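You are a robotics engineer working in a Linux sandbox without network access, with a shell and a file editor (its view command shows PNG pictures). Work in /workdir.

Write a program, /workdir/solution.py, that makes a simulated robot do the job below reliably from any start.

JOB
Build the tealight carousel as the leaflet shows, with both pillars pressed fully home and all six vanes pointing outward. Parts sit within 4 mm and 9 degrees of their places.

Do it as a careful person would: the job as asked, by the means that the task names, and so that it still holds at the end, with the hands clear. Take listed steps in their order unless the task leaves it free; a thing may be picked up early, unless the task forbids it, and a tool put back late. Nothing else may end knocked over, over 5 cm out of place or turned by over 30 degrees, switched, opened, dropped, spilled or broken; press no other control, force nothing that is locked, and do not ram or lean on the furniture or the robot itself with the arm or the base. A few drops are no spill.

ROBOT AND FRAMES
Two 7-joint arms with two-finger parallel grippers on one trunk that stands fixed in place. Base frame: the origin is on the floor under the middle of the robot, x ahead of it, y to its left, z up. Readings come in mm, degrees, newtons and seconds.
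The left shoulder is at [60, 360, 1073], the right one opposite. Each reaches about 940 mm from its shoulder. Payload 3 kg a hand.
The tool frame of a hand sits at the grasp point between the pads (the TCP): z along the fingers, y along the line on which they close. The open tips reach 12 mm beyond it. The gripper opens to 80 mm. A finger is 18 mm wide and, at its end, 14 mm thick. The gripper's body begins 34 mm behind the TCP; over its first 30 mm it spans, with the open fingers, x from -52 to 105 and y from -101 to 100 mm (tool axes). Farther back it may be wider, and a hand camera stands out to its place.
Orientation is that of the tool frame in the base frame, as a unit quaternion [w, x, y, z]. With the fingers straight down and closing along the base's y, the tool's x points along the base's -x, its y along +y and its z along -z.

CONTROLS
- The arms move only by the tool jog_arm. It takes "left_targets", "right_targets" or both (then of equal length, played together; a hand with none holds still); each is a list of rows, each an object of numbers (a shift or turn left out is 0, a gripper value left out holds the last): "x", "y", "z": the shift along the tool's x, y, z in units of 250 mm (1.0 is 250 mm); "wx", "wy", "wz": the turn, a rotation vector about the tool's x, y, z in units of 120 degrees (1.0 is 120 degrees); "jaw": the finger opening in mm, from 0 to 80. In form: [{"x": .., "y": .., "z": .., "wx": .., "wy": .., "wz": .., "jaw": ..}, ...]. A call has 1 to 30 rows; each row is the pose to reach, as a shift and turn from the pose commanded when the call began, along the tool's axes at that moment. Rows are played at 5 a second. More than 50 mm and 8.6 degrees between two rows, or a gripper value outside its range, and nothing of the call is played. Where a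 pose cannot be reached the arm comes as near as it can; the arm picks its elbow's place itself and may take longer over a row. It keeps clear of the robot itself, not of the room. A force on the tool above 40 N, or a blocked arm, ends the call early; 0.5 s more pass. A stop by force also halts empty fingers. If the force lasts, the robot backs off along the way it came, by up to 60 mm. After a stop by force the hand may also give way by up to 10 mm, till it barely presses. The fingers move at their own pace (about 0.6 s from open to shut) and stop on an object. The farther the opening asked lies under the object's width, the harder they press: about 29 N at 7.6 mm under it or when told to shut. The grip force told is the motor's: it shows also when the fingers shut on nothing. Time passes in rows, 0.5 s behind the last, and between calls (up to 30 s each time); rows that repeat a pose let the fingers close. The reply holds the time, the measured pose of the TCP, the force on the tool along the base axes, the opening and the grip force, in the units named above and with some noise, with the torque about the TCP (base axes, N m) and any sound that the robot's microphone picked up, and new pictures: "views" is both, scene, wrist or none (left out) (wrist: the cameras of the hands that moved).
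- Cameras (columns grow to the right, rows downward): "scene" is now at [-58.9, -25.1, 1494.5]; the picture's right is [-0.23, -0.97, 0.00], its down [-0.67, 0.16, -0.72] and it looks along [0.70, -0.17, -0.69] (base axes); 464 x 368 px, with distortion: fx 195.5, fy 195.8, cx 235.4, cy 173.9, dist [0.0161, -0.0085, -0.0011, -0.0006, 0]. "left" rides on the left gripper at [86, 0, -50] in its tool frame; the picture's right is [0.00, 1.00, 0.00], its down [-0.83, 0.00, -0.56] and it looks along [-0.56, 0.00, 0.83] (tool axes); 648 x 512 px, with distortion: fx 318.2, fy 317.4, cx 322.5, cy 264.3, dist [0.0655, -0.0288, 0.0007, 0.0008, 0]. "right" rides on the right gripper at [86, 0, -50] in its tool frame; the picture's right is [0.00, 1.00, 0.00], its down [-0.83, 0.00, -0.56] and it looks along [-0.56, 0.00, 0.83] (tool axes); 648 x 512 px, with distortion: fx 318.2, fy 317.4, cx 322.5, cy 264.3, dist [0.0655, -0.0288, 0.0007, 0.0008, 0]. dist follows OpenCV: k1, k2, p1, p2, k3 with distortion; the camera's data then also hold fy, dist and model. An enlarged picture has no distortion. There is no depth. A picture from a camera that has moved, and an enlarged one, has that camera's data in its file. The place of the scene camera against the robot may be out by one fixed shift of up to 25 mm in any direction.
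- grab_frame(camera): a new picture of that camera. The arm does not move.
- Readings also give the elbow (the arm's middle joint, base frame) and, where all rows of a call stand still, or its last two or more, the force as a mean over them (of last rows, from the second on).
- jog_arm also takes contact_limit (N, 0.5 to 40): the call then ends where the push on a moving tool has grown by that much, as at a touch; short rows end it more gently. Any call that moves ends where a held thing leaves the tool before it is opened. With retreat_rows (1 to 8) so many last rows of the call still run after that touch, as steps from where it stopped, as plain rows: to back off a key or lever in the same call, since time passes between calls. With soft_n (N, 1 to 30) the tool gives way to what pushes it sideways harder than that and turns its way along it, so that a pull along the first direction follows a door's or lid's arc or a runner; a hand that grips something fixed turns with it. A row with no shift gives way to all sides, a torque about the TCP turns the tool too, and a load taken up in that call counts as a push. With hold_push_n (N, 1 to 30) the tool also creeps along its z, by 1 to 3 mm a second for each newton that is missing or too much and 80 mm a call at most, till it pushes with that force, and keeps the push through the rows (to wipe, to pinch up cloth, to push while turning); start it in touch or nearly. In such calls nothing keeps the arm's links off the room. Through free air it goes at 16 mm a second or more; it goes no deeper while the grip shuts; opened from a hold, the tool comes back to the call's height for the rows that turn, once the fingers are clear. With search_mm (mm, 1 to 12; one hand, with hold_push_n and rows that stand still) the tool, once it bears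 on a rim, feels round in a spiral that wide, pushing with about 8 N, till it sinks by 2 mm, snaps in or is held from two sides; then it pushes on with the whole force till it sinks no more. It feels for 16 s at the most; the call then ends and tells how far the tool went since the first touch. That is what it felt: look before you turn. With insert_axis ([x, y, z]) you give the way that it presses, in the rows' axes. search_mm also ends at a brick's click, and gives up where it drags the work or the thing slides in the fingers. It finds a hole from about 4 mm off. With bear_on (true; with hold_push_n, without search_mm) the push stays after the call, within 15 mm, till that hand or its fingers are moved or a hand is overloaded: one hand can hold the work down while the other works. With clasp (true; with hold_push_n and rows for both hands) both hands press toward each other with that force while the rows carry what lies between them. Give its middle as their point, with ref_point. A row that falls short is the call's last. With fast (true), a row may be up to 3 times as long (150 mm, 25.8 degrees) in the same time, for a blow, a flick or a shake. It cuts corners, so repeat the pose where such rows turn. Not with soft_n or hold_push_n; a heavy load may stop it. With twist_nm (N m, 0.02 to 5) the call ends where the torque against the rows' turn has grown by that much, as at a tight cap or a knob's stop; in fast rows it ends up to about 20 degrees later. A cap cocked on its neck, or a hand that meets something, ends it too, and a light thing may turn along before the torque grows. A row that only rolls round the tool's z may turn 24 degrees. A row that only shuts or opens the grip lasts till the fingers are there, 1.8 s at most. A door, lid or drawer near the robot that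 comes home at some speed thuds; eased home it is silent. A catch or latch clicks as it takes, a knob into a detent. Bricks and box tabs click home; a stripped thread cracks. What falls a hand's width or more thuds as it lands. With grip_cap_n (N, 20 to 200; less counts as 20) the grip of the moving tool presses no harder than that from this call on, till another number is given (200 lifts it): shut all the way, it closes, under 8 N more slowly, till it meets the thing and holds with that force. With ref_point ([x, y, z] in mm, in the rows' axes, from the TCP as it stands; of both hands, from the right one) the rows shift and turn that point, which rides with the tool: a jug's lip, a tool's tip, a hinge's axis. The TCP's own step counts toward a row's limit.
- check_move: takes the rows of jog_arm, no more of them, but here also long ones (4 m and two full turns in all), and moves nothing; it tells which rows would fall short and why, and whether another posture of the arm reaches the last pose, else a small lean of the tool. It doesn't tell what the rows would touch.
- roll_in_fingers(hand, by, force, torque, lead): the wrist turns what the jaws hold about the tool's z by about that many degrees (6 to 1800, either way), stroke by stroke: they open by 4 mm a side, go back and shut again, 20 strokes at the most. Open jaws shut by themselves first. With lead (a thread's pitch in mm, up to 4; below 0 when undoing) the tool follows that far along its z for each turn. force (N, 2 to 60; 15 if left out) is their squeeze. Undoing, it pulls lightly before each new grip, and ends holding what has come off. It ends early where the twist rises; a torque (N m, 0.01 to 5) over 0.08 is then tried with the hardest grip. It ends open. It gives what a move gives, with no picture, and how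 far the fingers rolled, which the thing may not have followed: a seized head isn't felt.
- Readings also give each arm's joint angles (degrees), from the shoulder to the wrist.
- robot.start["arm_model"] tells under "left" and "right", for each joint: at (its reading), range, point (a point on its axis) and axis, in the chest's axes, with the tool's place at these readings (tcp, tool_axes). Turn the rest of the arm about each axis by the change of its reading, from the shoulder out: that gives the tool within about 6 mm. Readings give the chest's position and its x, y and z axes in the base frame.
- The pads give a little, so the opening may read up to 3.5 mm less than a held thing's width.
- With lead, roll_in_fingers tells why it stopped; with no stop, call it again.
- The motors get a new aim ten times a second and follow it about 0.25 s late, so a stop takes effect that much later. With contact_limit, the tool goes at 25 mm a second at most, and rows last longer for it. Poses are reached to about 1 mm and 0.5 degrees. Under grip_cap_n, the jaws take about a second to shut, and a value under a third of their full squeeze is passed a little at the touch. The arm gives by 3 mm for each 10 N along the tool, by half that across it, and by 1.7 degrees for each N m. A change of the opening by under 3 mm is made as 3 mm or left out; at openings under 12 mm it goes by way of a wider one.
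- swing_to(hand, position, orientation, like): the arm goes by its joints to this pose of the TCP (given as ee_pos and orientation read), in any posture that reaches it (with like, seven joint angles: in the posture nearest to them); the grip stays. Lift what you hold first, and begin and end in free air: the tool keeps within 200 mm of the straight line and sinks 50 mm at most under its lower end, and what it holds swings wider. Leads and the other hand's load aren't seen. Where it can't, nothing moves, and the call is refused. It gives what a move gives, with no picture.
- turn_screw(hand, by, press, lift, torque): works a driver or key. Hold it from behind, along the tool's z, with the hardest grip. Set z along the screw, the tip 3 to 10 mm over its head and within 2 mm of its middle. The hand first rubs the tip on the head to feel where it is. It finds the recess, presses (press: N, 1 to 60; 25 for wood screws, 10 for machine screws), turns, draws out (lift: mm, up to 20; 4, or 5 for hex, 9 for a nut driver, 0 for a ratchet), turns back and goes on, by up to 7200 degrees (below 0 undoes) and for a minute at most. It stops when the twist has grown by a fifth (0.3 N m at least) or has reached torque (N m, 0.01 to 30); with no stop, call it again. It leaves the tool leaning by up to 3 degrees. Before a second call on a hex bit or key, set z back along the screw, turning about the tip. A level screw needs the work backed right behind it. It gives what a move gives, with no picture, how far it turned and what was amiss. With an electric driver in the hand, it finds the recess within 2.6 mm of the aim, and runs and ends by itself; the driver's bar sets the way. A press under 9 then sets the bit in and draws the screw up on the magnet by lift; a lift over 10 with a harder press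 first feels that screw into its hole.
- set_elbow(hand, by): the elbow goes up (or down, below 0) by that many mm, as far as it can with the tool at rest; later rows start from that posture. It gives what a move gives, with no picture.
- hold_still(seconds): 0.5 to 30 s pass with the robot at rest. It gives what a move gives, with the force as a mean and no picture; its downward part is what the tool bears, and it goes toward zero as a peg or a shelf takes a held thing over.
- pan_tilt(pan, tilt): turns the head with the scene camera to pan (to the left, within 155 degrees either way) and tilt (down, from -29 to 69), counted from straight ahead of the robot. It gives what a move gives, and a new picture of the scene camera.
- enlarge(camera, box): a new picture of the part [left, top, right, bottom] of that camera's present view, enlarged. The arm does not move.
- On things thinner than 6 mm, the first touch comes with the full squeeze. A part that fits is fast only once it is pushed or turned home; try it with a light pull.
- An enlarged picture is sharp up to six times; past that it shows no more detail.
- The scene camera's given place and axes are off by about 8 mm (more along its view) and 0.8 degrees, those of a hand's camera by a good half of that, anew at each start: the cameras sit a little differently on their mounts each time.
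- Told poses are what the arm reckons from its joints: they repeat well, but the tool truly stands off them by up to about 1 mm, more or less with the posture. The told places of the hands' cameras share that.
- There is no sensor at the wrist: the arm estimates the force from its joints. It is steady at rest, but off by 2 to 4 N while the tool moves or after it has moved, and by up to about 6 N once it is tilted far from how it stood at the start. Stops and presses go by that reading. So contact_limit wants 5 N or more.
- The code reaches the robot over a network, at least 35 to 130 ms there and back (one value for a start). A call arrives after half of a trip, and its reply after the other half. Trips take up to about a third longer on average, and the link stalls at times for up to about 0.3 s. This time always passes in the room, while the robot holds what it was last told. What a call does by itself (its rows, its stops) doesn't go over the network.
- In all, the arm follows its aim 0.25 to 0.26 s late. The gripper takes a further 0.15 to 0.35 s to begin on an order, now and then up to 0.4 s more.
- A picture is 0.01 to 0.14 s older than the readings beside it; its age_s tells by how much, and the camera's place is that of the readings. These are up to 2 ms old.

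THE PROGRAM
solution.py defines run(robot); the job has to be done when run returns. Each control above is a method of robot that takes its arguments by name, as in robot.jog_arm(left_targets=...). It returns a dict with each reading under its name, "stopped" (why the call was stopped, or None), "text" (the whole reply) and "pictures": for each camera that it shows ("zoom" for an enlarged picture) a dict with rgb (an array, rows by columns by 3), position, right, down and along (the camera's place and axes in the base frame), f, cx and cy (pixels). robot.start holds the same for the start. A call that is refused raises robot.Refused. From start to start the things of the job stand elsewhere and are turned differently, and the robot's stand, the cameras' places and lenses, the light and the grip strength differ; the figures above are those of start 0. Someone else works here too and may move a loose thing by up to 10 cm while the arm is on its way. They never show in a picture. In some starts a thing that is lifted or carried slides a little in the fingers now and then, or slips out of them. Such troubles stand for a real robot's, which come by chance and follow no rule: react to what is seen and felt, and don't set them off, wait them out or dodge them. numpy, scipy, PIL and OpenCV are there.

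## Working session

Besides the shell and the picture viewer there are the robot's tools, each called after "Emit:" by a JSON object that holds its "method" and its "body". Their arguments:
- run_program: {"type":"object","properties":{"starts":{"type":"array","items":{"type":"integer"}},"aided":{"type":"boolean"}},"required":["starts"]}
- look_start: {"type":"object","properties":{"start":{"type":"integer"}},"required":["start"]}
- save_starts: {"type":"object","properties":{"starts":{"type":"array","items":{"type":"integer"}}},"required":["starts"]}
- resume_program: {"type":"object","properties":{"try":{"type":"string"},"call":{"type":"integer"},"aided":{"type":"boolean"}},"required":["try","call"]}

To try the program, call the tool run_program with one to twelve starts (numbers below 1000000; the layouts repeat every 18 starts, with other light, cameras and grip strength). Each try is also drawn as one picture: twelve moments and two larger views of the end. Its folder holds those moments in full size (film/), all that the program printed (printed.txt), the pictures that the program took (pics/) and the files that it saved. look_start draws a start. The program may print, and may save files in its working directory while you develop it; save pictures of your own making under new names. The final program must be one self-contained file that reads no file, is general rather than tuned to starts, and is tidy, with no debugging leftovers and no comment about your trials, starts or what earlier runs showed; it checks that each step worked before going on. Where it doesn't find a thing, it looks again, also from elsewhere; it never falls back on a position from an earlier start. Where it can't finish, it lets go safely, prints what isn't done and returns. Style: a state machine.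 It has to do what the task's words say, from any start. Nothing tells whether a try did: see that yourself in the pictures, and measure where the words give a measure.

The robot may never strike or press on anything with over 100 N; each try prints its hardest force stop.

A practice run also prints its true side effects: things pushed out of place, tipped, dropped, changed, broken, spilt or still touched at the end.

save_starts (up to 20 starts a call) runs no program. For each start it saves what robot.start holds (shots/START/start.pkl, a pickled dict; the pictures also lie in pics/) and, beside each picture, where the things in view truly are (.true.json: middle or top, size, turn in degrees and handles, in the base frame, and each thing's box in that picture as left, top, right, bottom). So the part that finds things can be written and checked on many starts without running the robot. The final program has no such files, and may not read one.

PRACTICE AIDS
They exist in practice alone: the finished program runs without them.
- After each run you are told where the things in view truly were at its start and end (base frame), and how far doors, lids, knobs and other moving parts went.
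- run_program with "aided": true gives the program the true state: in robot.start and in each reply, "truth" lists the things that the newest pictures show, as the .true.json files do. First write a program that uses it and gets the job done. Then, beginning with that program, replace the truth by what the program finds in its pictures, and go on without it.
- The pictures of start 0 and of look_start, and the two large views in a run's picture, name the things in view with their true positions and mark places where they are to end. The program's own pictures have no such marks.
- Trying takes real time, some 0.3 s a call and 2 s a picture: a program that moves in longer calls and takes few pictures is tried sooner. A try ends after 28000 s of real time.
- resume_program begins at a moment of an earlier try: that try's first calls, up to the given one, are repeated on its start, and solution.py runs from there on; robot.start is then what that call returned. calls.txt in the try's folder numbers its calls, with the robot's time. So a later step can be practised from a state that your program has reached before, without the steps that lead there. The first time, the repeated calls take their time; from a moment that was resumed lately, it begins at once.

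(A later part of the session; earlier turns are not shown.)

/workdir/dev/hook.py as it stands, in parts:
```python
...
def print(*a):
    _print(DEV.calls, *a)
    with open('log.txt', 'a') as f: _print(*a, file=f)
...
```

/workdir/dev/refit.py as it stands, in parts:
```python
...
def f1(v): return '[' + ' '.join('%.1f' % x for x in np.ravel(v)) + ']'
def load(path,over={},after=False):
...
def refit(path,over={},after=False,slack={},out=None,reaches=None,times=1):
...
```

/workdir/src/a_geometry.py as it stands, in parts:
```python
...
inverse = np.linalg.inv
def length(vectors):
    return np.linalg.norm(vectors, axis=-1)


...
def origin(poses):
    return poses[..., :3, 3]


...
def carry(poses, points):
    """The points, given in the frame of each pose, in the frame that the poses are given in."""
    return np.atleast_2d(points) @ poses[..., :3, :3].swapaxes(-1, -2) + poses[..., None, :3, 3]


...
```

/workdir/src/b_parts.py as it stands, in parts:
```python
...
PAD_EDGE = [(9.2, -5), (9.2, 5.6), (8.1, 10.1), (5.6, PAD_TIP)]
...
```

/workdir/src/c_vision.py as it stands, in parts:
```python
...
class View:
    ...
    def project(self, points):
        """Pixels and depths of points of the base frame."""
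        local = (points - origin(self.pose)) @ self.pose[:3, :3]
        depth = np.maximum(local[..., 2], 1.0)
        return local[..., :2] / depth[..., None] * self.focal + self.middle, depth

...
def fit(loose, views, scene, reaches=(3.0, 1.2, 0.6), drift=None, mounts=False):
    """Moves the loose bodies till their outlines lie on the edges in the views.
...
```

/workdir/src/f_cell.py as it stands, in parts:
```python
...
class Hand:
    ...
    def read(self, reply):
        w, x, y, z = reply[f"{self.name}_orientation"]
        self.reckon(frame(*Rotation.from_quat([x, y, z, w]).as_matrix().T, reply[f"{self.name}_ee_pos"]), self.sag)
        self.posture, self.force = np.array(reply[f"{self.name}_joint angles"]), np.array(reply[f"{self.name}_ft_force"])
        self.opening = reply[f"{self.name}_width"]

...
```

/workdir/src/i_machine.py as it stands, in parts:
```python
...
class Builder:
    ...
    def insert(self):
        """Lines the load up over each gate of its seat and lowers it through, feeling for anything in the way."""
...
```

```bash
cd /workdir && cat src/g_planner.py
```

```text
# ---------------------------------------------------------------------------------------------------------------------
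# Planning: grasps, and the way of a part from where it lies to its seat
# ---------------------------------------------------------------------------------------------------------------------

PLAY, BACK_OFF, LIFT, DRAG_LIFT = 12.0, 55.0, 40.0, 15.0
STOP_COST, SWAP_COST, AWKWARD, BLOCKED = 2.5, 3.5, 10.0, 100.0


class Grasps:
    """The ways to hold a shape: tool poses in its frame, each of which stands for its copies turned by the spins."""

    def __init__(self, shape, spins, *fans):
        poses, widths, costs = (np.concatenate(column) for column in zip(*fans))
        hands = hand_solids(poses, widths + 2)
        beyond_pads = [1, 2, *range(4, len(hands.halves))]
        hands = Solids(hands.poses[:, beyond_pads], hands.halves[beyond_pads], hands.roundings[beyond_pads])
        fits = clearances(hands, shape.solids).min(1) > 2
        self.shape, self.spins = shape, spins
        self.poses, self.widths, self.costs = poses[fits], widths[fits], costs[fits]

    def every(self, spins):
        return (spins @ self.poses[:, None]).reshape(-1, 4, 4)

    def beside(self, grip, width, spins):
        """The cost of each grasp in each spin for a second hand, while the first holds the shape by the grip."""
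        tools = self.every(spins)
        costs = np.full(len(tools), np.inf)
        apart = angle(tools[:, :3, 2], grip[:3, 2])
        keep = apart > 65
        hands = hand_solids(tools[keep], np.repeat(self.widths, len(spins))[keep] + PLAY)
        gaps = clearances(hands, hand_solids(grip, width + PLAY), 20.0)
        costs[keep] = crowding(gaps - 4, 0) + np.square((apart[keep] - 115) / 60)
        return costs.reshape(len(self.poses), -1)

    def swaps(self):
        spins = self.spins[::max(1, len(self.spins) // 8)]
        return np.array([self.beside(grip, width, spins).min(1) for grip, width in zip(self.poses, self.widths)])

    def on_table(self, grips, widths, rest):
        """The cost of each grip while the shape lies in this rest on an empty table."""
        tools = rest @ grips
        table = Solids(shift([(0, 0, -50.0)]), np.array([[999, 999, 50.0]]), np.zeros(1))
        lean = angle(tools[:, :3, 2], -Z)
        return np.where(lean < 50, crowding(clearances(hand_solids(tools, widths + PLAY), table), 1.5) + lean / 90, np.inf)


def fan(point, closing, ahead, width, pitches, cost=0.0, depth=3.5):
    """Grasps with the pads' point at this depth on the given point, pitched about the line on which they close."""
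    upright = frame(np.cross(closing, ahead), closing, ahead, point)
    poses = (upright @ about(Y, np.array(pitches, float)) @ shift(-depth * Z))[:, None] @ about(Z, np.array([0, 180.0]))
    poses = poses.reshape(-1, 4, 4)
    return poses, np.full(len(poses), float(width)), np.full(len(poses), cost)


def round_fan(height, width, pitches, cost=0.0, depth=3.5):
    return fan(height * Z, Y, -Z, width, pitches, cost, depth)


def stem_fan(x, up, pitches, cost):
    return fan((x, 0, 6.4 + up), Y, -up * Z, 6.5, pitches, cost, 6.5)


ALL_ROUND = about(Z, np.arange(0, 360, 15.0))
GRASPS = {grasps.shape: grasps for grasps in (
    Grasps(TEALIGHT, ALL_ROUND,
           round_fan(12, 38, (0, 10, 20, 30), 0.2, 8), round_fan(13.5, 38, (20, 30, 40), 0.5, 8),
           round_fan(8.5, 38, range(0, 46, 15), 0, 6), round_fan(6, 38, range(75, 181, 15), 0.3, 7)),
    Grasps(TURNTABLE, ALL_ROUND,
           round_fan(192, 5.6, range(0, 91, 15)), round_fan(150, 5.6, range(45, 121, 25), 0.3),
           round_fan(100, 14, range(45, 121, 25), 0.3)),
    Grasps(TREE, ALL_ROUND,
           round_fan(34, 21, range(0, 91, 10), 0, 7), round_fan(18.5, 26.8, range(30, 121, 15), 0.1, 6),
           round_fan(47, 14.8, range(0, 61, 15), 2.0, 7)),
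    Grasps(PILLAR, ALL_ROUND,
           round_fan(124, 19, range(0, 91, 15)), round_fan(95, 16, range(45, 121, 25), 0.4),
           round_fan(45, 16, range(60, 121, 30), 0.6)),
    Grasps(BEAM, np.concatenate([about(Z, np.array([0, 180.0])) @ flip for flip in (HERE, shift(BEAM_TOP * Z) @ about(X, 180.0))]),
           fan((37, 0, 7.5), Y, -Z, 21.6, range(-20, 21, 10), 0, 7.5), fan((30, 0, 7.5), Y, -Z, 21.6, (-10, 0, 10), 0.1, 7.5),
           fan((45, 0, 7.5), Y, -Z, 21.6, (-10, 0, 10), 0.2, 7.5), fan((37, 2, 5), Z, -Y, 10, (-20, 0, 20), 0.3, 6),
           fan((-37, 2, 5), Z, -Y, 10, (-20, 0, 20), 0.3, 6)),
    Grasps(FINIAL, ALL_ROUND, round_fan(9.5, 18, range(0, 46, 10), 0, 6), round_fan(8.5, 18, range(55, 136, 20), 0.2, 7.5)),
    Grasps(HUB, ALL_ROUND, round_fan(26, 16, range(0, 41, 10), 0, 5), round_fan(9, 58, range(0, 181, 20), 0.5, 6)),
    Grasps(VANE, HERE[None],
           *(stem_fan(x, 1, range(-45, 46, 15), cost) for x, cost in ((5, 0.1), (12, 0), (19, 0.3))),
           stem_fan(14, -1, (-30, -15, 0, 15, 30), 0.2),
           *(fan((18, 0.5 * side, 6.4), Z, -side * Y, 12.8, range(-45, 46, 15), 0.1, 7.5) for side in (1, -1)),
           *(fan(carry(BLADE, (x, 0, 0))[0], BLADE[:3, 2], -X, 1.8, pitches, 0.5)
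             for x, pitches in ((72, range(-90, 91, 15)), (56, (-90, -75, -60, 60, 75, 90))))))}

# Points within the flat parts, over which a fingertip can bear on them.
DRAG_SPOTS = {TEALIGHT: circle(9, 7, corners=8), HUB: circle(16, 8, corners=8),
              BEAM: [(x, 0, 5) for x in (-30, -15, 15, 30)]}


def crowding(gaps, least):
    """A cost for small gaps; a gap under the least one blocks the way."""
    lack = np.maximum(least - gaps, 0).sum(-1)
    return np.maximum(np.exp(-np.maximum(gaps, least) / 2.5) - 0.04, 0).sum(-1) + 2 * lack + BLOCKED * (lack > 0)


class Pick(namedtuple("Pick", "cost hand part approach grip width opening posture")):
    """The tool's poses in the part's frame as the fingers come round it and once they are shut."""

    @property
    def skew(self):
        """The roll, the pitch and the twist by which the part turns into line."""
        return np.abs(rotvec(inverse(self.grip) @ self.approach))


Move = namedtuple("Move", "cost pose posture")
Swap = namedtuple("Swap", "cost grip width giver taker")
Drag = namedtuple("Drag", "cost touch pull")


def no_pick(part):
    return Pick(np.inf, None, part, *[None] * 5)


def backed(tools, by=BACK_OFF):
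    return tools @ shift(np.multiply.outer(by, -Z))


def about_pads(rotvecs):
    return shift(7 * Z) @ turn(rotvecs) @ shift(-7 * Z)


def raised(poses, by=LIFT):
    return shift(np.multiply.outer(by, Z)) @ poses


def span(widths, rolls, twists):
    """The opening that goes round a thing of this width which lies askew between the pads."""
    rolls, twists = np.radians(np.abs(rolls)), np.radians(np.abs(twists))
    return np.minimum((widths + PLAY + 18 * np.sin(twists) + 22 * np.sin(rolls)) / np.cos(twists), 80) - PLAY


def fingertips_on(points, turns):
    """Tool poses, turned like this, in which the shut fingers touch the points with their lowest spot."""
    tips = carry(turns, [(side * x, y, z) for x, z in PAD_EDGE for side in (-1, 1) for y in (-9, 9)])
    weights = np.exp(tips[..., 2:].min(1, keepdims=True) - tips[..., 2:])
    return shift(points - (weights * tips).sum(1) / weights.sum(1)) @ turns


class Planner:
    def __init__(self, cell):
        self.cell, self.failures, self.last_costs = cell, [], {}

    def worth_a_try(self, hand, tools):
        palm = carry(tools, list(itertools.product((-20, 20), (-101, 101), (-34, -200))))
        return hand.arm.may_reach(tools) & (palm[..., 2].min(1) > self.cell.top - 20)

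    def reach(self, hand, tools, widths, but=(), lift=LIFT):
        """The cost of working at each tool pose, with its ways in and out, and the arm's postures there."""
        postures, usable = np.zeros((len(tools), 7)), self.worth_a_try(hand, tools)
        if usable.any():
            postures[usable], usable[usable.copy()] = hand.arm.solve(tools[usable])
        costs = np.where(usable, 0.6 * hand.arm.strain(postures), np.inf)
        bodies = self.cell.at_rest(*but)
        others = joined([body.solids for body in bodies])
        least = np.concatenate([[-2.5 if body.may_be_brushed else 1.0] * len(body.shape.lumps) for body in bodies])
        gaps = np.full((len(tools), len(least)), 99.0)
        ways = [tools, backed(tools, 18), backed(tools, BACK_OFF), raised(tools, lift / 2), raised(tools, lift)]
        for i, way in enumerate(ways):
            k = np.flatnonzero(np.isfinite(costs))
            if len(k):
                movers = hand_solids(way[k], widths[k] + PLAY)
                if i % 2 == 0:
                    moved, reached = hand.arm.solve(way[k], postures[k], 6 if i else 0)
                    costs[k[~reached]] = np.inf
                    movers = joined([movers, hand.arm.solids(moved)])
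                gaps[k] = np.minimum(gaps[k], clearances(movers, others, 12.0) - (0, 0, 3, 0, 1)[i])
                costs[(gaps < least - 15).any(1)] = np.inf
        return costs + crowding(gaps, least), postures

    def follow(self, hand, postures, way, opening, part):
        """The cost of going on from each posture through its tool poses of the way, in touch with the part."""
        others, costs = joined([body.solids for body in self.cell.at_rest(part)]), 0
        for tools in way:
            postures, reached = hand.arm.solve(tools, postures)
            gaps = clearances(hand.solids(postures, opening), others)
            costs += np.where(reached & (gaps.min(1) > 0.5), hand.arm.strain(postures) + crowding(gaps, 0), np.inf)
        return costs / len(way)

    def seat_costs(self, hand, goals, grips, widths, lift):
        """For each grip and goal pose of the part, the cost of setting it there and the arm's posture."""
        tools = (goals @ grips[:, None]).reshape(-1, 4, 4)
        costs, postures = self.reach(hand, tools, np.repeat(widths, len(goals)), lift=lift)
        costs += np.where(widths < 3, 6, 0).repeat(len(goals)) + angle(tools[:, :3, 2], -Z) / 90
        return costs.reshape(len(grips), -1), postures.reshape(len(grips), -1, 7)

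    def outlook(self, shape, goal, lift):
        """For each hand and grasp, the cost of the rest of the way to the goal; and the same for each rest on the table."""
        grasps, cell = GRASPS[shape], self.cell
        direct = {hand: self.seat_costs(hand, goal @ grasps.spins, grasps.poses, grasps.widths, lift)[0].min(1)
                  for hand in cell.hands}
        rests = self.rests(shape)
        tables = np.array([grasps.on_table(grasps.every(grasps.spins), np.repeat(grasps.widths, len(grasps.spins)), rest)
                           .reshape(len(grasps.poses), -1).min(1) for rest in rests]).reshape(len(rests), len(grasps.poses))
        held = dict(direct)
        for _ in range(4):
            lying = (tables + grasps.costs + np.minimum(*held.values())).min(1, initial=np.inf)
            for hand in cell.hands:
                held[hand] = np.min([direct[hand], STOP_COST + (tables + lying[:, None]).min(0, initial=np.inf),
                                     SWAP_COST + (grasps.swaps + grasps.costs + held[cell.other(hand)]).min(1)], 0)
        return held, lying

    @staticmethod
    def rests(shape):
        """The poses in which the shape can be put down without rolling off or toppling."""
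        return [] if shape is TURNTABLE else shape.usual

    def pick(self, hand, part, onward):
        """The best way for the hand to pick the part up, given the cost of the onward way with each grasp.

        In a tight spot the grasp is varied by a spin about the part's axis, a pitch and a lesser depth, and the hand
        may come with a roll and a twist against it, for the part turns into line as the fingers shut.
        """
        grasps = GRASPS[part.shape]
        plain, racked = grasps.every(grasps.spins), self.cell.stands_in_hole(part)
        is_round = grasps.spins is ALL_ROUND
        most_roll = 14 if racked else 40 if part.shape is TREE else 22
        limits = np.array([8 * is_round, 7, 3, most_roll, 0 if racked or is_round else 62])

        def rated(index, variations, count, chance=1.0):
            spin, pitch, less, roll, twist = variations.T
            grips = backed(about(Z, spin) @ plain[index] @ about_pads(np.outer(pitch, Y)), np.abs(less))
            approaches = grips @ about_pads(np.outer(roll, X) + np.outer(twist, Z))
            tools, kind = part.pose @ approaches, index // len(grasps.spins)
            costs = (grasps.costs + onward)[kind] + np.square(variations / (99, 30, 2.2, 8 if racked else 14, 20)).sum(1)
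            costs += angle(tools[:, :3, 2], -Z) / 90
            for failed in self.failures:
                costs += 3 * np.exp(-np.square(step_between(failed, tools) / 25).sum(1))
            k = np.flatnonzero((costs < BLOCKED) & self.worth_a_try(hand, tools))
            k = k[np.argsort(costs[k] + RANDOM.exponential(chance, len(k)))[:count]]
            openings = span(grasps.widths[kind], roll, twist)
            for by in (0, 12) if variations.any() else ():
                k = k[clearances(hand_solids(backed(approaches[k], by), openings[k] + PLAY), part.shape.solids).min(1) > 1]
            reaching, postures = self.reach(hand, tools[k], openings[k], [part])
            return [(Pick(costs[i] + cost, hand, part, approaches[i], grips[i], grasps.widths[kind[i]], openings[i], posture),
                     index[i], variations[i]) for i, cost, posture in zip(k, reaching, postures) if cost < np.inf]

        picks = rated(np.arange(len(plain)), np.zeros((len(plain), 5)), 500)
        for margin, chance in ((1.5, 1.0), (AWKWARD, 30.0)):
            if min((pick.cost for pick, _, _ in picks), default=np.inf) < onward.min() + margin:
                break
            variations = RANDOM.uniform(-1, 1, (9000, 5)) * limits
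            picks += rated(RANDOM.integers(len(plain), size=len(variations)), variations, 1200, chance)
            for size in (0.5, 0.35, 0.25, 0.15) if picks else ():
                picks = sorted(picks, key=lambda entry: entry[0].cost)[:30]
                index, variations = (np.repeat([entry[i] for entry in picks], 10, 0) for i in (1, 2))
                picks += rated(index, np.clip(variations + RANDOM.normal(size=variations.shape) * size * limits,
                                              -limits, limits), 300)
        return min((pick for pick, _, _ in picks), key=lambda pick: pick.cost, default=no_pick(part))

    def best_pick(self, part, held):
        best = no_pick(part)
        for hand in sorted(held, key=lambda hand: held[hand].min()):
            if held[hand].min() + 1 < best.cost:
                best = min(best, self.pick(hand, part, held[hand]), key=lambda pick: pick.cost)
        return best

    def next_pick(self, parts, goals, held):
        """The pick of that part which it would be worst to leave till the others have gone to their goals."""
        cell, later = self.cell, {}
        for part in parts if len(parts) > 1 else ():
            key = (part, *origin(part.pose).round(-1))
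            if key not in self.last_costs:
                now, cell.parts = cell.parts, [body for body in cell.parts if body is part or body not in parts]
                cell.parts += [Body(part.shape, goal) for goal in goals]
                self.last_costs[key] = min(self.best_pick(part, held).cost, BLOCKED)
                cell.parts = now
            later[part] = self.last_costs[key]
        picks = []
        for part in sorted(parts, key=lambda part: -later.get(part, 0)):
            picks.append((self.best_pick(part, held), later.get(part, 0)))
            if picks[-1][0].cost < min(picks[-1][1] + 1, BLOCKED):
                break
        return min(picks, key=lambda entry: (entry[0].cost >= BLOCKED, entry[0].cost - entry[1]))[0]

    def seating(self, hand, goals, penalties, lift):
        """The best of the goal poses for the hand's load."""
        costs, postures = self.seat_costs(hand, goals, hand.grip[None], np.array([hand.opening]), lift)
        best = (costs[0] + penalties).argmin()
        return Move(costs[0, best] + penalties[best], goals[best], postures[0, best])

    def stop(self, hand, lying, count=1500):
        """The best place to put the hand's load down on the table, within both arms' reach."""
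        cell, shape = self.cell, hand.load.shape
        rests = self.rests(shape)
        if not rests:
            return Move(np.inf, None, None)
        which = RANDOM.integers(len(rests), size=count)
        spots = RANDOM.uniform((-205, -320, 0), (0, 110, 0), (count, 3)) + origin(cell.fixtures[0].pose)
        poses = shift(spots) @ about(Z, RANDOM.uniform(0, 360, count)) @ np.array(rests)[which]
        gaps, costs = self.room(hand.load, poses)
        costs = np.where(gaps > 8, STOP_COST + lying[which] + costs, np.inf)
        k = np.argsort(costs)[:400]
        tools = poses[k] @ hand.grip
        reaching, postures = self.reach(hand, tools, np.full(len(k), hand.opening))
        costs = costs[k] + reaching + angle(tools[:, :3, 2], -Z) / 90
        return Move(costs.min(), poses[k[costs.argmin()]], postures[costs.argmin()])

    def room(self, part, poses):
        """For each pose of the part on the table, its gap to other things and a cost for being hard to get at there."""
        cell = self.cell
        others = joined([body.solids for body in cell.at_rest(part) if body.shape is not BENCH])
        gaps = clearances(part.shape.solids.at(poses), others, 90.0)
        tall = origin(others.poses)[:, 2] > cell.top + 45
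        too_far = np.maximum(length(origin(poses) - cell.right.arm.points[0]) - 760, 0)
        return gaps.min(1), np.exp(-gaps / np.where(tall, 40, 15)).sum(1) + too_far / 25

    def touches(self, hand, part, count=1500):
        """Tool poses with the fingertips on the top of a flat part, their costs and the arm's postures."""
        spots = carry(part.pose, DRAG_SPOTS[part.shape])
        for spot in spots:
            drops = [enter for _, _, enter, leave in lumps_on_rays(spot + 50 * Z, spot[None], [part]) if enter < leave]
            spot[2] += 50 * (1 - np.min(drops))
        spins = about(Z, RANDOM.uniform(0, 360, (2, 4 * count)))
        turns = spins[0] @ about(Y, RANDOM.uniform(0, 55, 4 * count)) @ spins[1] @ DOWNWARD
        found = [np.zeros((0, 4, 4)), np.zeros(0), np.zeros((0, 7))]
        for size in (8, 5, 3, 0):
            tools = fingertips_on(spots[RANDOM.integers(len(spots), size=len(turns))], turns)
            tools = tools[self.worth_a_try(hand, tools)][:count]
            if not len(tools):
                break
            costs, postures = self.reach(hand, raised(tools, 5.0), np.full(len(tools), -PLAY))
            found = [np.concatenate(pair) for pair in zip(found, (tools, costs + angle(tools[:, :3, 2], -Z) / 30, postures))]
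            turns = np.repeat(found[0][np.argsort(found[1])[:30]], 10, 0)
            turns = turn(rotvec(turn(RANDOM.normal(size=(len(turns), 3)) * size) @ turns))
        return found

    def drag(self, part, held):
        """The best way to pull a flat part, with the fingertips on its top, to where it is easier to pick up."""
        cell, start, best = self.cell, part.pose, Drag(np.inf, None, None)
        if part.shape not in DRAG_SPOTS or cell.stands_in_hole(part):
            return best
        pulls = about(Z, RANDOM.uniform(0, 360, 300))[:, :3, 0] * RANDOM.uniform(40, 130, (300, 1))
        gaps, costs = zip(*(self.room(part, shift(share * pulls) @ start) for share in np.linspace(0, 1, 7)))
        on_table = part.centre[0] + pulls[:, 0] > cell.fixtures[0].pose[0, 3] - 205
        free = on_table & (np.min(gaps, 0) > min(gaps[0][0], 6) - 1)
        pulls = pulls[free][np.argsort(costs[-1][free] + RANDOM.exponential(2.0, free.sum()))][:20]
        for hand in cell.hands:
            tools, reaching, postures = self.touches(hand, part)
            k = np.argsort(reaching)[:min(100, (reaching < BLOCKED).sum())]
            for pull in pulls if len(k) else ():
                way = [shift(share * pull) @ tools[k] for share in np.linspace(0, 1, 9)]
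                way += [raised(way[-1], DRAG_LIFT), backed(raised(way[-1], DRAG_LIFT), BACK_OFF - DRAG_LIFT)]
                costs = STOP_COST + reaching[k] + self.follow(hand, postures[k], way, 0, part) + length(pull) / 150
                if costs.min() < best.cost:
                    i, part.pose = k[costs.argmin()], shift(pull) @ start
                    cost, part.pose = costs.min() + self.best_pick(part, held).cost, start
                    touch = inverse(start) @ tools[i]
                    best = min(best, Drag(cost, Pick(cost, hand, part, touch, touch, 0, 0, postures[i]), pull),
                               key=lambda drag: drag.cost)
        return best

    def swap(self, giver, held, count=2500):
        """The best way to pass the giver's load to the other hand."""
        cell, grasps = self.cell, GRASPS[giver.load.shape]
        taker = cell.other(giver)
        costs = (grasps.beside(giver.grip, giver.opening, grasps.spins) + (grasps.costs + held[taker])[:, None]).ravel()
        grips, widths = grasps.every(grasps.spins), np.repeat(grasps.widths, len(grasps.spins))
        tools = Rotation.random(4 * count, RANDOM).as_matrix()
        tools = tools[(tools[:, 2, 2] < 0.3) & (tools[:, 1, 2] * giver.side < 0)][:count]
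        spots = RANDOM.uniform((-185, -110, 130), (-70, 90, 290), (len(tools), 3)) + origin(cell.fixtures[0].pose)
        tools, turns = shift(spots), tools
        tools[:, :3, :3] = turns
        postures, reached = giver.arm.solve(tools)
        strains = giver.arm.strain(postures) + (spots[:, 2] - cell.top) / 300
        k = np.flatnonzero(reached & (strains < 2.2))
        others = joined([body.solids for body in cell.at_rest()])
        k = k[clearances(giver.solids(postures[k]), others, 25.0).min(1) >= 25]
        tools, postures, strains = tools[k], postures[k], strains[k]
        best = Swap(np.inf, *[None] * 4)
        for i in np.argsort(costs)[:12]:
            if SWAP_COST + costs[i] < best.cost:
                goals = tools @ inverse(giver.grip) @ grips[i]
                taking, reached = taker.arm.solve(goals)
                reached &= goals[:, 1, 2] * taker.side < 0
                totals = np.where(reached, 0.6 * (strains + taker.arm.strain(taking)), np.inf)
                k = np.argsort(totals)[:40]
                waiting, reached = taker.arm.solve(backed(goals[k]), taking[k])
                leaving, left = giver.arm.solve(backed(tools[k]), postures[k])
                movers = joined([taker.solids(at, widths[i] + PLAY) for at in (taking[k], waiting)]
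                                + [giver.solids(leaving, giver.opening + PLAY)])
                gaps = np.min([clearances(movers, others, 25.0).min(1),
                               clearances(taker.arm.solids(taking[k]), giver.solids(postures[k]), 25.0).min(1),
                               clearances(giver.arm.solids(postures[k]), taker.solids(taking[k]), 25.0).min(1)], 0)
                totals = np.where(reached & left & (gaps >= 25), SWAP_COST + costs[i] + totals[k], np.inf)
                j = totals.argmin()
                best = min(best, Swap(totals[j], grips[i], widths[i], postures[k[j]], waiting[j]), key=lambda s: s.cost)
        return best

    def spin(self, part, height, width, degrees):
        """The best way to take the part by its axis, from above at this height, and to turn it by the degrees."""
        pitches = np.repeat([0, -12, 12, -24, 24.0], len(ALL_ROUND))
        grips, picks = np.tile(ALL_ROUND, (5, 1, 1)) @ shift(height * Z) @ DOWNWARD @ about_pads(np.outer(pitches, Y)), []
        way = [part.pose @ about(Z, so_far) @ grips for so_far in np.linspace(0, degrees, 9)]
        for hand in self.cell.hands:
            costs, postures = self.reach(hand, way[0], np.full(len(grips), width), [part])
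            costs += self.follow(hand, postures, way + [backed(way[-1])], width + PLAY, part) + np.square(pitches / 20)
            best = costs.argmin()
            picks.append(Pick(costs[best], hand, part, grips[best], grips[best], width, width, postures[best]))
        return min(picks, key=lambda pick: pick.cost)

    def poke(self, part, point):
        """The best way to set one tip of the shut fingers on this point of the part, from above."""
        pitches = RANDOM.choice([0, -8, 8, -16, 16, -24, 24], 400)
        turns = about(Z, RANDOM.uniform(0, 360, 400)) @ DOWNWARD @ about(Y, pitches)
        grips, picks = fingertips_on(point, turns) @ shift(-4.5 * Y), []
        for hand in self.cell.hands:
            costs, postures = self.reach(hand, part.pose @ grips, np.full(len(grips), -PLAY), [part])
            costs += np.square(pitches / 12)
            best = costs.argmin()
            picks.append(Pick(costs[best], hand, part, grips[best], grips[best], 0, 0, postures[best]))
        return min(picks, key=lambda pick: pick.cost)

    def vantage(self, hand, points, subject, keep_clear, distance=190.0, count=4000):
        """Postures from which the hand's camera sees the points from low down, crosswise to the other hand's camera.

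        The subject doesn't count as hiding them. The other arm must be free to take the postures to keep clear.
        """
        cell, other, centre = self.cell, self.cell.other(hand), points.mean(0)
        distances = distance * RANDOM.uniform(1, 2.3, count)
        sights = about(Z, RANDOM.uniform(-150, 150, count)) @ about(Y, RANDOM.uniform(12, 80, count))
        rolls = RANDOM.uniform(-40, 40, count) + RANDOM.choice([0, 0, 180], count)
        cameras = (shift(centre) @ sights @ frame(Y, Z, X) @ shift(np.outer(-distances, Z)) @ about(Z, rolls)
                   @ about(X, RANDOM.uniform(-18, 0, count)))
        tools = cameras @ inverse(hand.mount)
        tools = tools[hand.arm.may_reach(tools) & ((tools[:, 1, 3] - centre[1]) * hand.side > 50)]
        postures, reached = hand.arm.solve(tools)
        postures = np.concatenate([hand.posture[None], postures[reached]])
        hands = [other.solids(posture) for posture in (other.posture, *keep_clear)]
        others = joined([body.solids for body in cell.at_rest()] + hands)
        usable = clearances(hand.solids(postures), others, 30.0).min(1) >= 30
        usable[0] = clearances(hand.solids(postures[:1]), joined(hands), 30.0).min() >= 25
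        postures, stays = postures[usable], np.flatnonzero(usable) == 0
        cameras = hand.arm.forward(postures) @ hand.mount
        eyes = origin(cameras)
        costs = length(eyes - centre) / 250 + 0.3 * hand.arm.strain(postures) - 0.3 * stays
        costs += 1.5 * np.square(unit(eyes - centre) @ np.array([unit((origin(other.camera) - centre) * (1, 1, 0)), Z]).T).sum(1)
        screens = cell.at_rest(subject) + other.bodies()
        for point in points:
            local = carry(inverse(cameras), point)[:, 0]
            away = local[:, :2] / np.maximum(local[:, 2:], 1)
            outside = (np.abs(away[:, 0]) > 0.85) | (away[:, 1] < -0.7) | (away[:, 1] > 0.35)
            hidden = np.zeros(len(eyes), bool)
            for _, _, enter, leave in lumps_on_rays(point, eyes, screens):
                hidden |= (enter < 1) & (leave > np.maximum(enter, 0.03))
            costs += np.where(outside, 6, 4 * hidden) / len(points)
        return postures[np.argsort(costs)[:3]]
```

```bash
cd /workdir && cat dev/refit.py | head -40; cat > dev/t40.py <<'E'
import sys,pickle,numpy as np
sys.path.insert(0,'/workdir'); import solution as S; from solution import *
for n in sys.argv[2:]:
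    d=pickle.load(open(f'runs/{sys.argv[1]}/m{int(n):03d}.pkl','rb'))
    for name,before,grip,sl,after in d['loose']:
        if name=='tealight':
            for h,tool,op in d['hands']:
                if length(origin(tool)-origin(after))<40:
                    g=inverse(after)@tool
                    pts=carry(g,[(side*x,s*y,z) for x,z in PAD_EDGE for side in (-1,1) for s in (-1,1) for y in (op/2,op/2+14)])
                    print(n,h,'grip',f1(origin(g)),'z',np.round(g[:3,2],2),'y',np.round(g[:3,1],2),'lowest',f1(pts[pts[:,2].argmin()]),'op',op)
E
python3 dev/t40.py 023_start5 8 9 12 14 15; for r in 1 2 7 12 15; do grep -E "APPROACH .* tealight|slide .* off .* F" runs/023_start$r/log.txt | head -14 | cut -c1-130; echo; done
```

```text
import glob,pickle,sys
exec('\n\n'.join(open(f).read() for f in sorted(glob.glob('/workdir/src/*.py'))))
np.set_printoptions(precision=1,suppress=True,linewidth=200)
SH={S.name:S for S in list(KIT)+[RACKS,BENCH,SURROUNDINGS]}
def f1(v): return '[' + ' '.join('%.1f' % x for x in np.ravel(v)) + ']'
def load(path,over={},after=False):
    d=pickle.load(open(path,'rb')); S=dict(SH,**over); loose={}
    for n,before,grip,sl,aft in d['loose']:
        b=Body(S[n],aft if after else before); b.grip=grip; loose[b]=sl
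    scene=[Body(S[n],p) for n,p in d['scene']]+list(loose); views=[]
    for v in d['views']:
        bl=[Body(hand_shape(round(o),h!=v['hand']),t) for h,t,o in d['hands']]
        views.append(View(dict(rgb=cv2.imdecode(v['jpg'],1),f=v['f'],cx=v['cx'],cy=v['cy']),v['pose'],v['hand'],v['cast'],bl))
    return loose,views,scene,d
def refit(path,over={},after=False,slack={},out=None,reaches=None,times=1):
    loose,views,scene,d=load(path,over,after); before={b:b.pose for b in loose}; piv={b:b.pivot for b in loose}
    loose={b:slack.get(b.shape.name,s) for b,s in loose.items()}
    for _ in range(times): sup=fit(loose,views,scene,reaches or d['reaches'],d['drift'])[0]
    txt=' | '.join('%s %.2f %s'%(b.shape.name[:4],sup[b],f1(step_between(HERE,inverse(piv[b])@b.pose@inverse(before[b])@piv[b]))) for b in loose)
    if out:
        ims=[]
        for v in views:
            v.pose=v.fitted; im=np.clip(v.rgb[...,::-1]*1.2,0,255).astype('u1').copy()
            for b in loose:
                pts=outline(b,v,scene,200)[0]
                if len(pts):
                    for x,y in v.project(carry(b.pose,pts))[0]: cv2.circle(im,(int(x*16),int(y*16)),8,(255,255,0),-1,cv2.LINE_AA,4)
            ims.append(cv2.resize(im[::-1,::-1],(648,512)))
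        cv2.imwrite(out,np.hstack(ims))
    return txt,sup,loose
class Fake:
    Refused=Exception
    def __init__(s,start): s.start=start
def load_sv(path):
    d=pickle.load(open(path,'rb')); cp=d['cp']; b=Builder(Fake(cp['start'])); c=b.cell
    c.fixtures=[Body(S,cp['anchor']) for S in (RACKS,BENCH,SURROUNDINGS)]; c.top=cp['anchor'][2,3]; c.parts=[Body(SH[n],p) for n,p in cp['parts']]
    for s,(i,pr) in zip(b.seats,cp['seats']): s.fill(None if i is None else c.parts[i]); s.pressed=pr
    views=[]
    for v in d['views']:
        bl=[Body(SH[n] if n in SH else Shape(n,[Lump(x) for x in L]),p) for n,p,L in v['blockers']]
0 8 left grip [-2.3 3.9 19.5] z [ 0.2 -0.4 -0.9] y [ 0.9  0.5 -0. ] lowest [26.1 19.5 6.2] op 36.8
0 9 left grip [-2.3 3.9 19.5] z [ 0.2 -0.4 -0.9] y [ 0.9  0.5 -0. ] lowest [26.1 19.6 6.2] op 36.8
0 12 right grip [-0.2 3.5 17.9] z [ 0.  -0.4 -0.9] y [-1.  -0.1  0. ] lowest [31.9 7.2 4.4] op 36.8
0 14 right grip [-0.1 3.6 17.9] z [ 0.  -0.4 -0.9] y [-1.  -0.1  0. ] lowest [31.8 7.4 4.2] op 36.6
0 15 right grip [-0.1 3.5 17.9] z [ 0.  -0.4 -0.9] y [-1.  -0.1  0. ] lowest [31.8 7.3 4.2] op 36.6
 31   42s APPROACH right tealight cost 5.6 at [890.9 -103.9 761.3] tilt 36 w 38.0 skew [-12.1 -0.0 -0.0] part tilt 2
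 60  110s    slide right off [-0.6 0.4 0.8 0.3 -0.1 -0.2] F [3.1 0.4 1.3] [2.5 2.3 1.0]
 64  113s    slide right off [0.7 -0.3 0.6 -0.0 -0.1 0.1] F [2.5 2.2 1.2] [2.5 1.2 3.1]
 69  118s APPROACH right tealight cost 1.3 at [593.7 123.1 759.7] tilt 19 w 38.0 skew [0.0 0.0 0.0] part tilt 1
 84  146s    slide right off [0.1 -0.9 -0.6 0.0 0.0 -0.0] F [2.4 0.5 0.1] [3.3 1.1 1.5]
102  171s    slide right off [0.1 -0.9 1.2 0.0 -0.1 0.0] F [2.8 2.3 -1.3] [1.4 1.9 0.7]
107  176s APPROACH right tealight cost 0.6 at [604.6 -87.3 760.5] tilt 0 w 38.0 skew [0.0 0.0 0.0] part tilt 0
113  185s    slide right off [0.1 -0.1 -1.0 -0.1 -0.1 0.4] F [1.7 0.4 1.9] [-1.0 2.4 -0.3]
135  210s    slide right off [-0.1 0.4 0.9 -0.2 0.1 -0.0] F [3.3 0.3 1.7] [-0.4 2.3 3.4]
140  215s APPROACH right tealight cost 1.1 at [655.5 -328.1 760.0] tilt 11 w 38.0 skew [-0.0 -0.0 -0.0] part tilt 2
169  255s    slide right off [-0.1 -0.6 0.4 -0.0 0.2 0.1] F [1.1 1.3 -1.1] [0.9 0.7 0.6]
213  314s    slide right off [-0.2 0.7 1.7 0.3 -0.2 0.1] F [3.4 2.0 1.1] [3.8 1.3 7.3]
215  319s    slide right off [-0.4 -0.8 -1.8 -0.0 -0.0 -0.0] F [4.0 1.6 3.4] [3.0 3.3 0.9]
234  352s    slide left off [1.1 -0.4 3.0 0.2 -0.2 -0.0] F [-1.2 -0.7 1.8] [-1.9 1.1 6.1]

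 31   44s APPROACH right tealight cost 0.9 at [704.5 43.7 760.2] tilt 0 w 38.0 skew [0.0 0.0 -0.0] part tilt 0
 58  115s    slide right off [0.4 -0.2 0.9 -0.1 0.0 0.0] F [1.0 0.0 1.4] [-0.1 -0.5 4.1]
 63  120s APPROACH right tealight cost 1.4 at [575.7 -87.2 760.0] tilt 19 w 38.0 skew [-0.0 0.0 -0.0] part tilt 1
 96  167s    slide right off [0.1 -0.3 1.4 -0.2 -0.3 -0.0] F [0.7 -0.8 2.2] [0.1 -0.7 4.0]
101  172s APPROACH right tealight cost 0.6 at [636.6 114.5 760.3] tilt 0 w 38.0 skew [0.0 0.0 0.0] part tilt 0
130  215s    slide right off [0.2 0.0 0.8 0.2 -0.2 0.3] F [0.6 -0.2 0.9] [0.3 1.7 3.7]
135  220s APPROACH right tealight cost 1.0 at [648.3 -101.9 760.4] tilt 11 w 38.0 skew [-0.0 0.0 0.0] part tilt 1
166  266s    slide right off [0.1 -0.4 1.1 -0.3 -0.0 -0.2] F [1.3 0.1 2.2] [0.8 -0.4 5.2]
180  289s    slide right off [1.1 0.4 0.6 -0.1 -0.2 -0.2] F [1.3 -0.3 1.9] [-0.4 -0.3 2.6]
199  314s    slide right off [0.4 0.0 0.9 0.1 -0.2 -0.1] F [0.6 -0.6 1.3] [1.0 -0.5 3.1]
212  338s    slide left off [-0.4 -0.2 -2.2 0.1 0.1 0.0] F [-2.1 2.4 3.3] [-3.0 0.9 0.0]
221  352s    slide left off [1.4 -0.3 2.2 -0.0 -0.1 -0.1] F [-1.9 0.9 1.5] [-4.0 2.2 4.5]
235  381s    slide right off [0.7 0.7 -0.2 0.2 -0.1 -0.3] F [1.5 0.4 1.9] [-0.3 0.5 2.0]
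258  418s    slide right off [-0.1 0.3 0.9 -0.2 0.1 0.3] F [-0.8 0.4 2.5] [-0.3 0.3 3.8]

 31   43s APPROACH left tealight cost 4.7 at [817.5 62.0 760.2] tilt 14 w 38.0 skew [6.6 -0.0 0.0] part tilt 1
 52  113s    slide left off [0.4 0.2 3.7 0.2 -0.4 0.0] F [2.8 0.5 1.1] [1.3 1.3 2.2]
 54  117s APPROACH right tealight cost 0.6 at [645.7 -286.8 760.0] tilt 1 w 38.0 skew [0.0 0.0 0.0] part tilt 1
 81  155s    slide right off [0.6 -0.0 0.9 0.2 0.0 -0.2] F [0.9 1.6 -0.8] [2.1 0.9 0.9]
 83  159s    slide right off [0.6 0.6 0.6 0.0 -0.0 -0.0] F [1.5 0.3 0.4] [0.3 1.8 -0.5]
 86  160s APPROACH right tealight cost 1.3 at [597.9 -84.0 759.1] tilt 20 w 38.0 skew [0.0 -0.0 0.0] part tilt 0
117  204s    slide right off [0.4 0.2 1.4 0.0 -0.1 0.2] F [-0.9 1.7 0.2] [-0.3 1.1 5.2]
122  209s APPROACH right tealight cost 0.5 at [760.7 -99.1 760.1] tilt 1 w 38.0 skew [0.0 0.0 -0.0] part tilt 1
149  247s    slide right off [0.1 -0.7 0.7 -0.3 -0.2 -0.1] F [0.6 0.8 0.3] [1.3 -0.7 2.4]
153  250s    slide right off [-0.3 0.1 0.8 -0.0 -0.2 -0.1] F [1.3 -0.7 2.4] [-1.3 1.5 5.1]
155  254s    slide right off [0.3 -0.0 -1.9 0.2 0.4 -0.0] F [-0.1 1.6 0.8] [2.4 1.2 0.1]
158  255s APPROACH right tealight cost 1.0 at [669.2 -103.7 760.3] tilt 10 w 38.0 skew [-0.0 -0.0 0.0] part tilt 1
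197  313s APPROACH right tealight cost 1.1 at [655.1 -174.9 759.6] tilt 11 w 38.0 skew [0.0 0.0 -0.0] part tilt 1
223  349s    slide right off [0.3 -0.2 0.9 0.1 -0.0 -0.2] F [0.6 1.6 0.1] [-1.3 1.6 4.1]

 32   48s APPROACH right tealight cost 1.5 at [769.7 -24.5 760.1] tilt 10 w 38.0 skew [0.0 0.0 -0.0] part tilt 1
 55  105s    slide right off [-0.2 -0.1 0.8 0.1 0.0 0.0] F [-0.4 -1.4 0.7] [0.1 -2.1 2.8]
 60  110s APPROACH right tealight cost 1.8 at [667.4 -121.2 759.8] tilt 29 w 38.0 skew [-0.0 -0.0 0.0] part tilt 1
 86  144s    slide right off [0.1 -0.2 1.7 -0.0 0.4 0.0] F [1.0 -0.8 -0.7] [-0.3 -0.5 3.0]
 91  149s APPROACH right tealight cost 0.6 at [580.6 138.0 759.2] tilt 2 w 38.0 skew [0.0 0.0 -0.0] part tilt 2
115  185s    slide right off [-1.0 0.3 -0.7 0.0 -0.1 -0.0] F [-0.2 -0.9 1.1] [-0.6 -1.0 1.7]
119  188s    slide right off [0.8 0.1 0.3 -0.2 0.5 0.0] F [-0.7 -0.9 1.5] [-0.9 -1.0 1.3]
127  193s    slide right off [-0.2 0.1 0.8 -0.1 -0.2 0.0] F [-0.9 -0.8 1.2] [-0.9 -0.2 4.0]
132  198s APPROACH right tealight cost 1.4 at [625.8 -20.9 759.7] tilt 20 w 38.0 skew [0.0 -0.0 0.0] part tilt 1
160  243s    slide right off [0.1 0.3 0.9 0.1 0.1 -0.1] F [-0.1 -1.2 1.8] [0.7 -1.4 4.3]
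191  288s    slide left off [-0.8 -0.3 0.8 0.0 -0.2 0.1] F [2.4 1.5 -3.2] [3.2 2.3 -1.2]
265  415s    slide right off [0.2 -0.6 1.0 0.1 0.2 -0.2] F [0.0 0.1 1.1] [-0.3 -1.1 4.0]
267  419s    slide right off [-0.7 1.1 0.1 -0.0 0.0 -0.0] F [0.6 -0.8 1.7] [-0.6 -0.8 0.3]
310  484s    slide right off [-0.2 0.1 1.0 -0.1 -0.1 0.0] F [-0.3 -0.2 1.8] [-0.8 -0.9 2.9]

 32   47s APPROACH right tealight cost 3.5 at [863.7 -28.5 759.8] tilt 45 w 38.0 skew [-0.3 0.0 -0.0] part tilt 1
 61  121s    slide right off [-0.1 -0.4 1.7 -0.2 -0.1 -0.0] F [1.6 0.2 0.3] [-0.2 -0.5 4.2]
 66  126s APPROACH right tealight cost 1.7 at [779.3 -34.2 760.1] tilt 11 w 38.0 skew [-0.0 0.0 0.0] part tilt 1
 90  155s    slide right off [-0.1 0.2 0.9 -0.0 -0.1 -0.1] F [0.3 0.7 0.9] [1.0 1.5 2.5]
 95  160s APPROACH right tealight cost 0.6 at [619.1 85.7 760.2] tilt 1 w 38.0 skew [0.0 0.0 0.0] part tilt 1
143  232s APPROACH right tealight cost 1.0 at [687.1 108.3 759.9] tilt 1 w 38.0 skew [0.0 0.0 0.0] part tilt 1
169  275s    slide right off [0.0 0.2 1.1 -0.2 -0.2 -0.2] F [0.8 1.2 1.0] [-0.1 0.5 2.5]
174  280s APPROACH right tealight cost 1.1 at [652.9 -184.8 759.8] tilt 11 w 38.0 skew [0.0 0.0 -0.0] part tilt 1
181  293s    slide right off [-0.1 1.0 -0.5 -0.3 0.1 0.1] F [0.8 0.5 1.7] [2.4 2.0 0.5]
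205  317s    slide right off [-0.1 -0.0 1.1 -0.0 -0.0 -0.0] F [0.9 0.9 -0.4] [0.5 0.5 2.4]
255  389s    slide right off [-0.1 0.3 1.1 -0.1 -0.0 0.0] F [1.2 3.0 -1.8] [0.3 2.4 -1.9]
257  393s    slide right off [-0.9 -0.7 -0.5 0.0 0.0 0.0] F [0.2 2.4 -2.0] [1.3 1.8 -0.6]
285  441s    slide right off [-0.2 -0.4 -2.5 -0.1 -0.1 -0.0] F [0.5 0.9 3.0] [1.9 1.9 0.6]
306  466s    slide right off [-0.1 -0.4 0.7 0.1 -0.0 0.0] F [1.9 -0.4 0.3] [0.8 1.3 2.3]
```

```bash
cd /workdir && cat > dev/t41.py <<'E'
exec(open('/workdir/dev/refit.py').read())
loose,views,scene,d=load(sys.argv[1],after=True)
fit(loose,views,scene,(1.2,0.6),d['drift'])
v=views[1]; v.pose=v.fitted
im=cv2.resize(np.clip(v.rgb[...,::-1]*1.4,0,255).astype('u1'),None,fx=2,fy=2,interpolation=cv2.INTER_CUBIC)
for h,tool,op in d['hands']:
    if h!=v.hand:
        for s in (-1,1):
            for y in (op/2,op/2+9,op/2+14):
                E=[(x,s*y,z) for x,z in PAD_EDGE]+[(-x,s*y,z) for x,z in PAD_EDGE[::-1]]
                p=(v.project(carry(tool,E))[0]*2+0.5)
                cv2.polylines(im,[(p*16).astype(int)],False,(255,255,0) if y==op/2 else (0,255,0) if y<op/2+10 else (255,0,255),1,cv2.LINE_AA,4)
im=im[::-1,::-1]; print(im.shape)
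cv2.imwrite('dev/mont.png',im[250:750,300:950])
E
python3 dev/t41.py runs/023_start5/m016.pkl
```

```text
(1026, 1296, 3)
```

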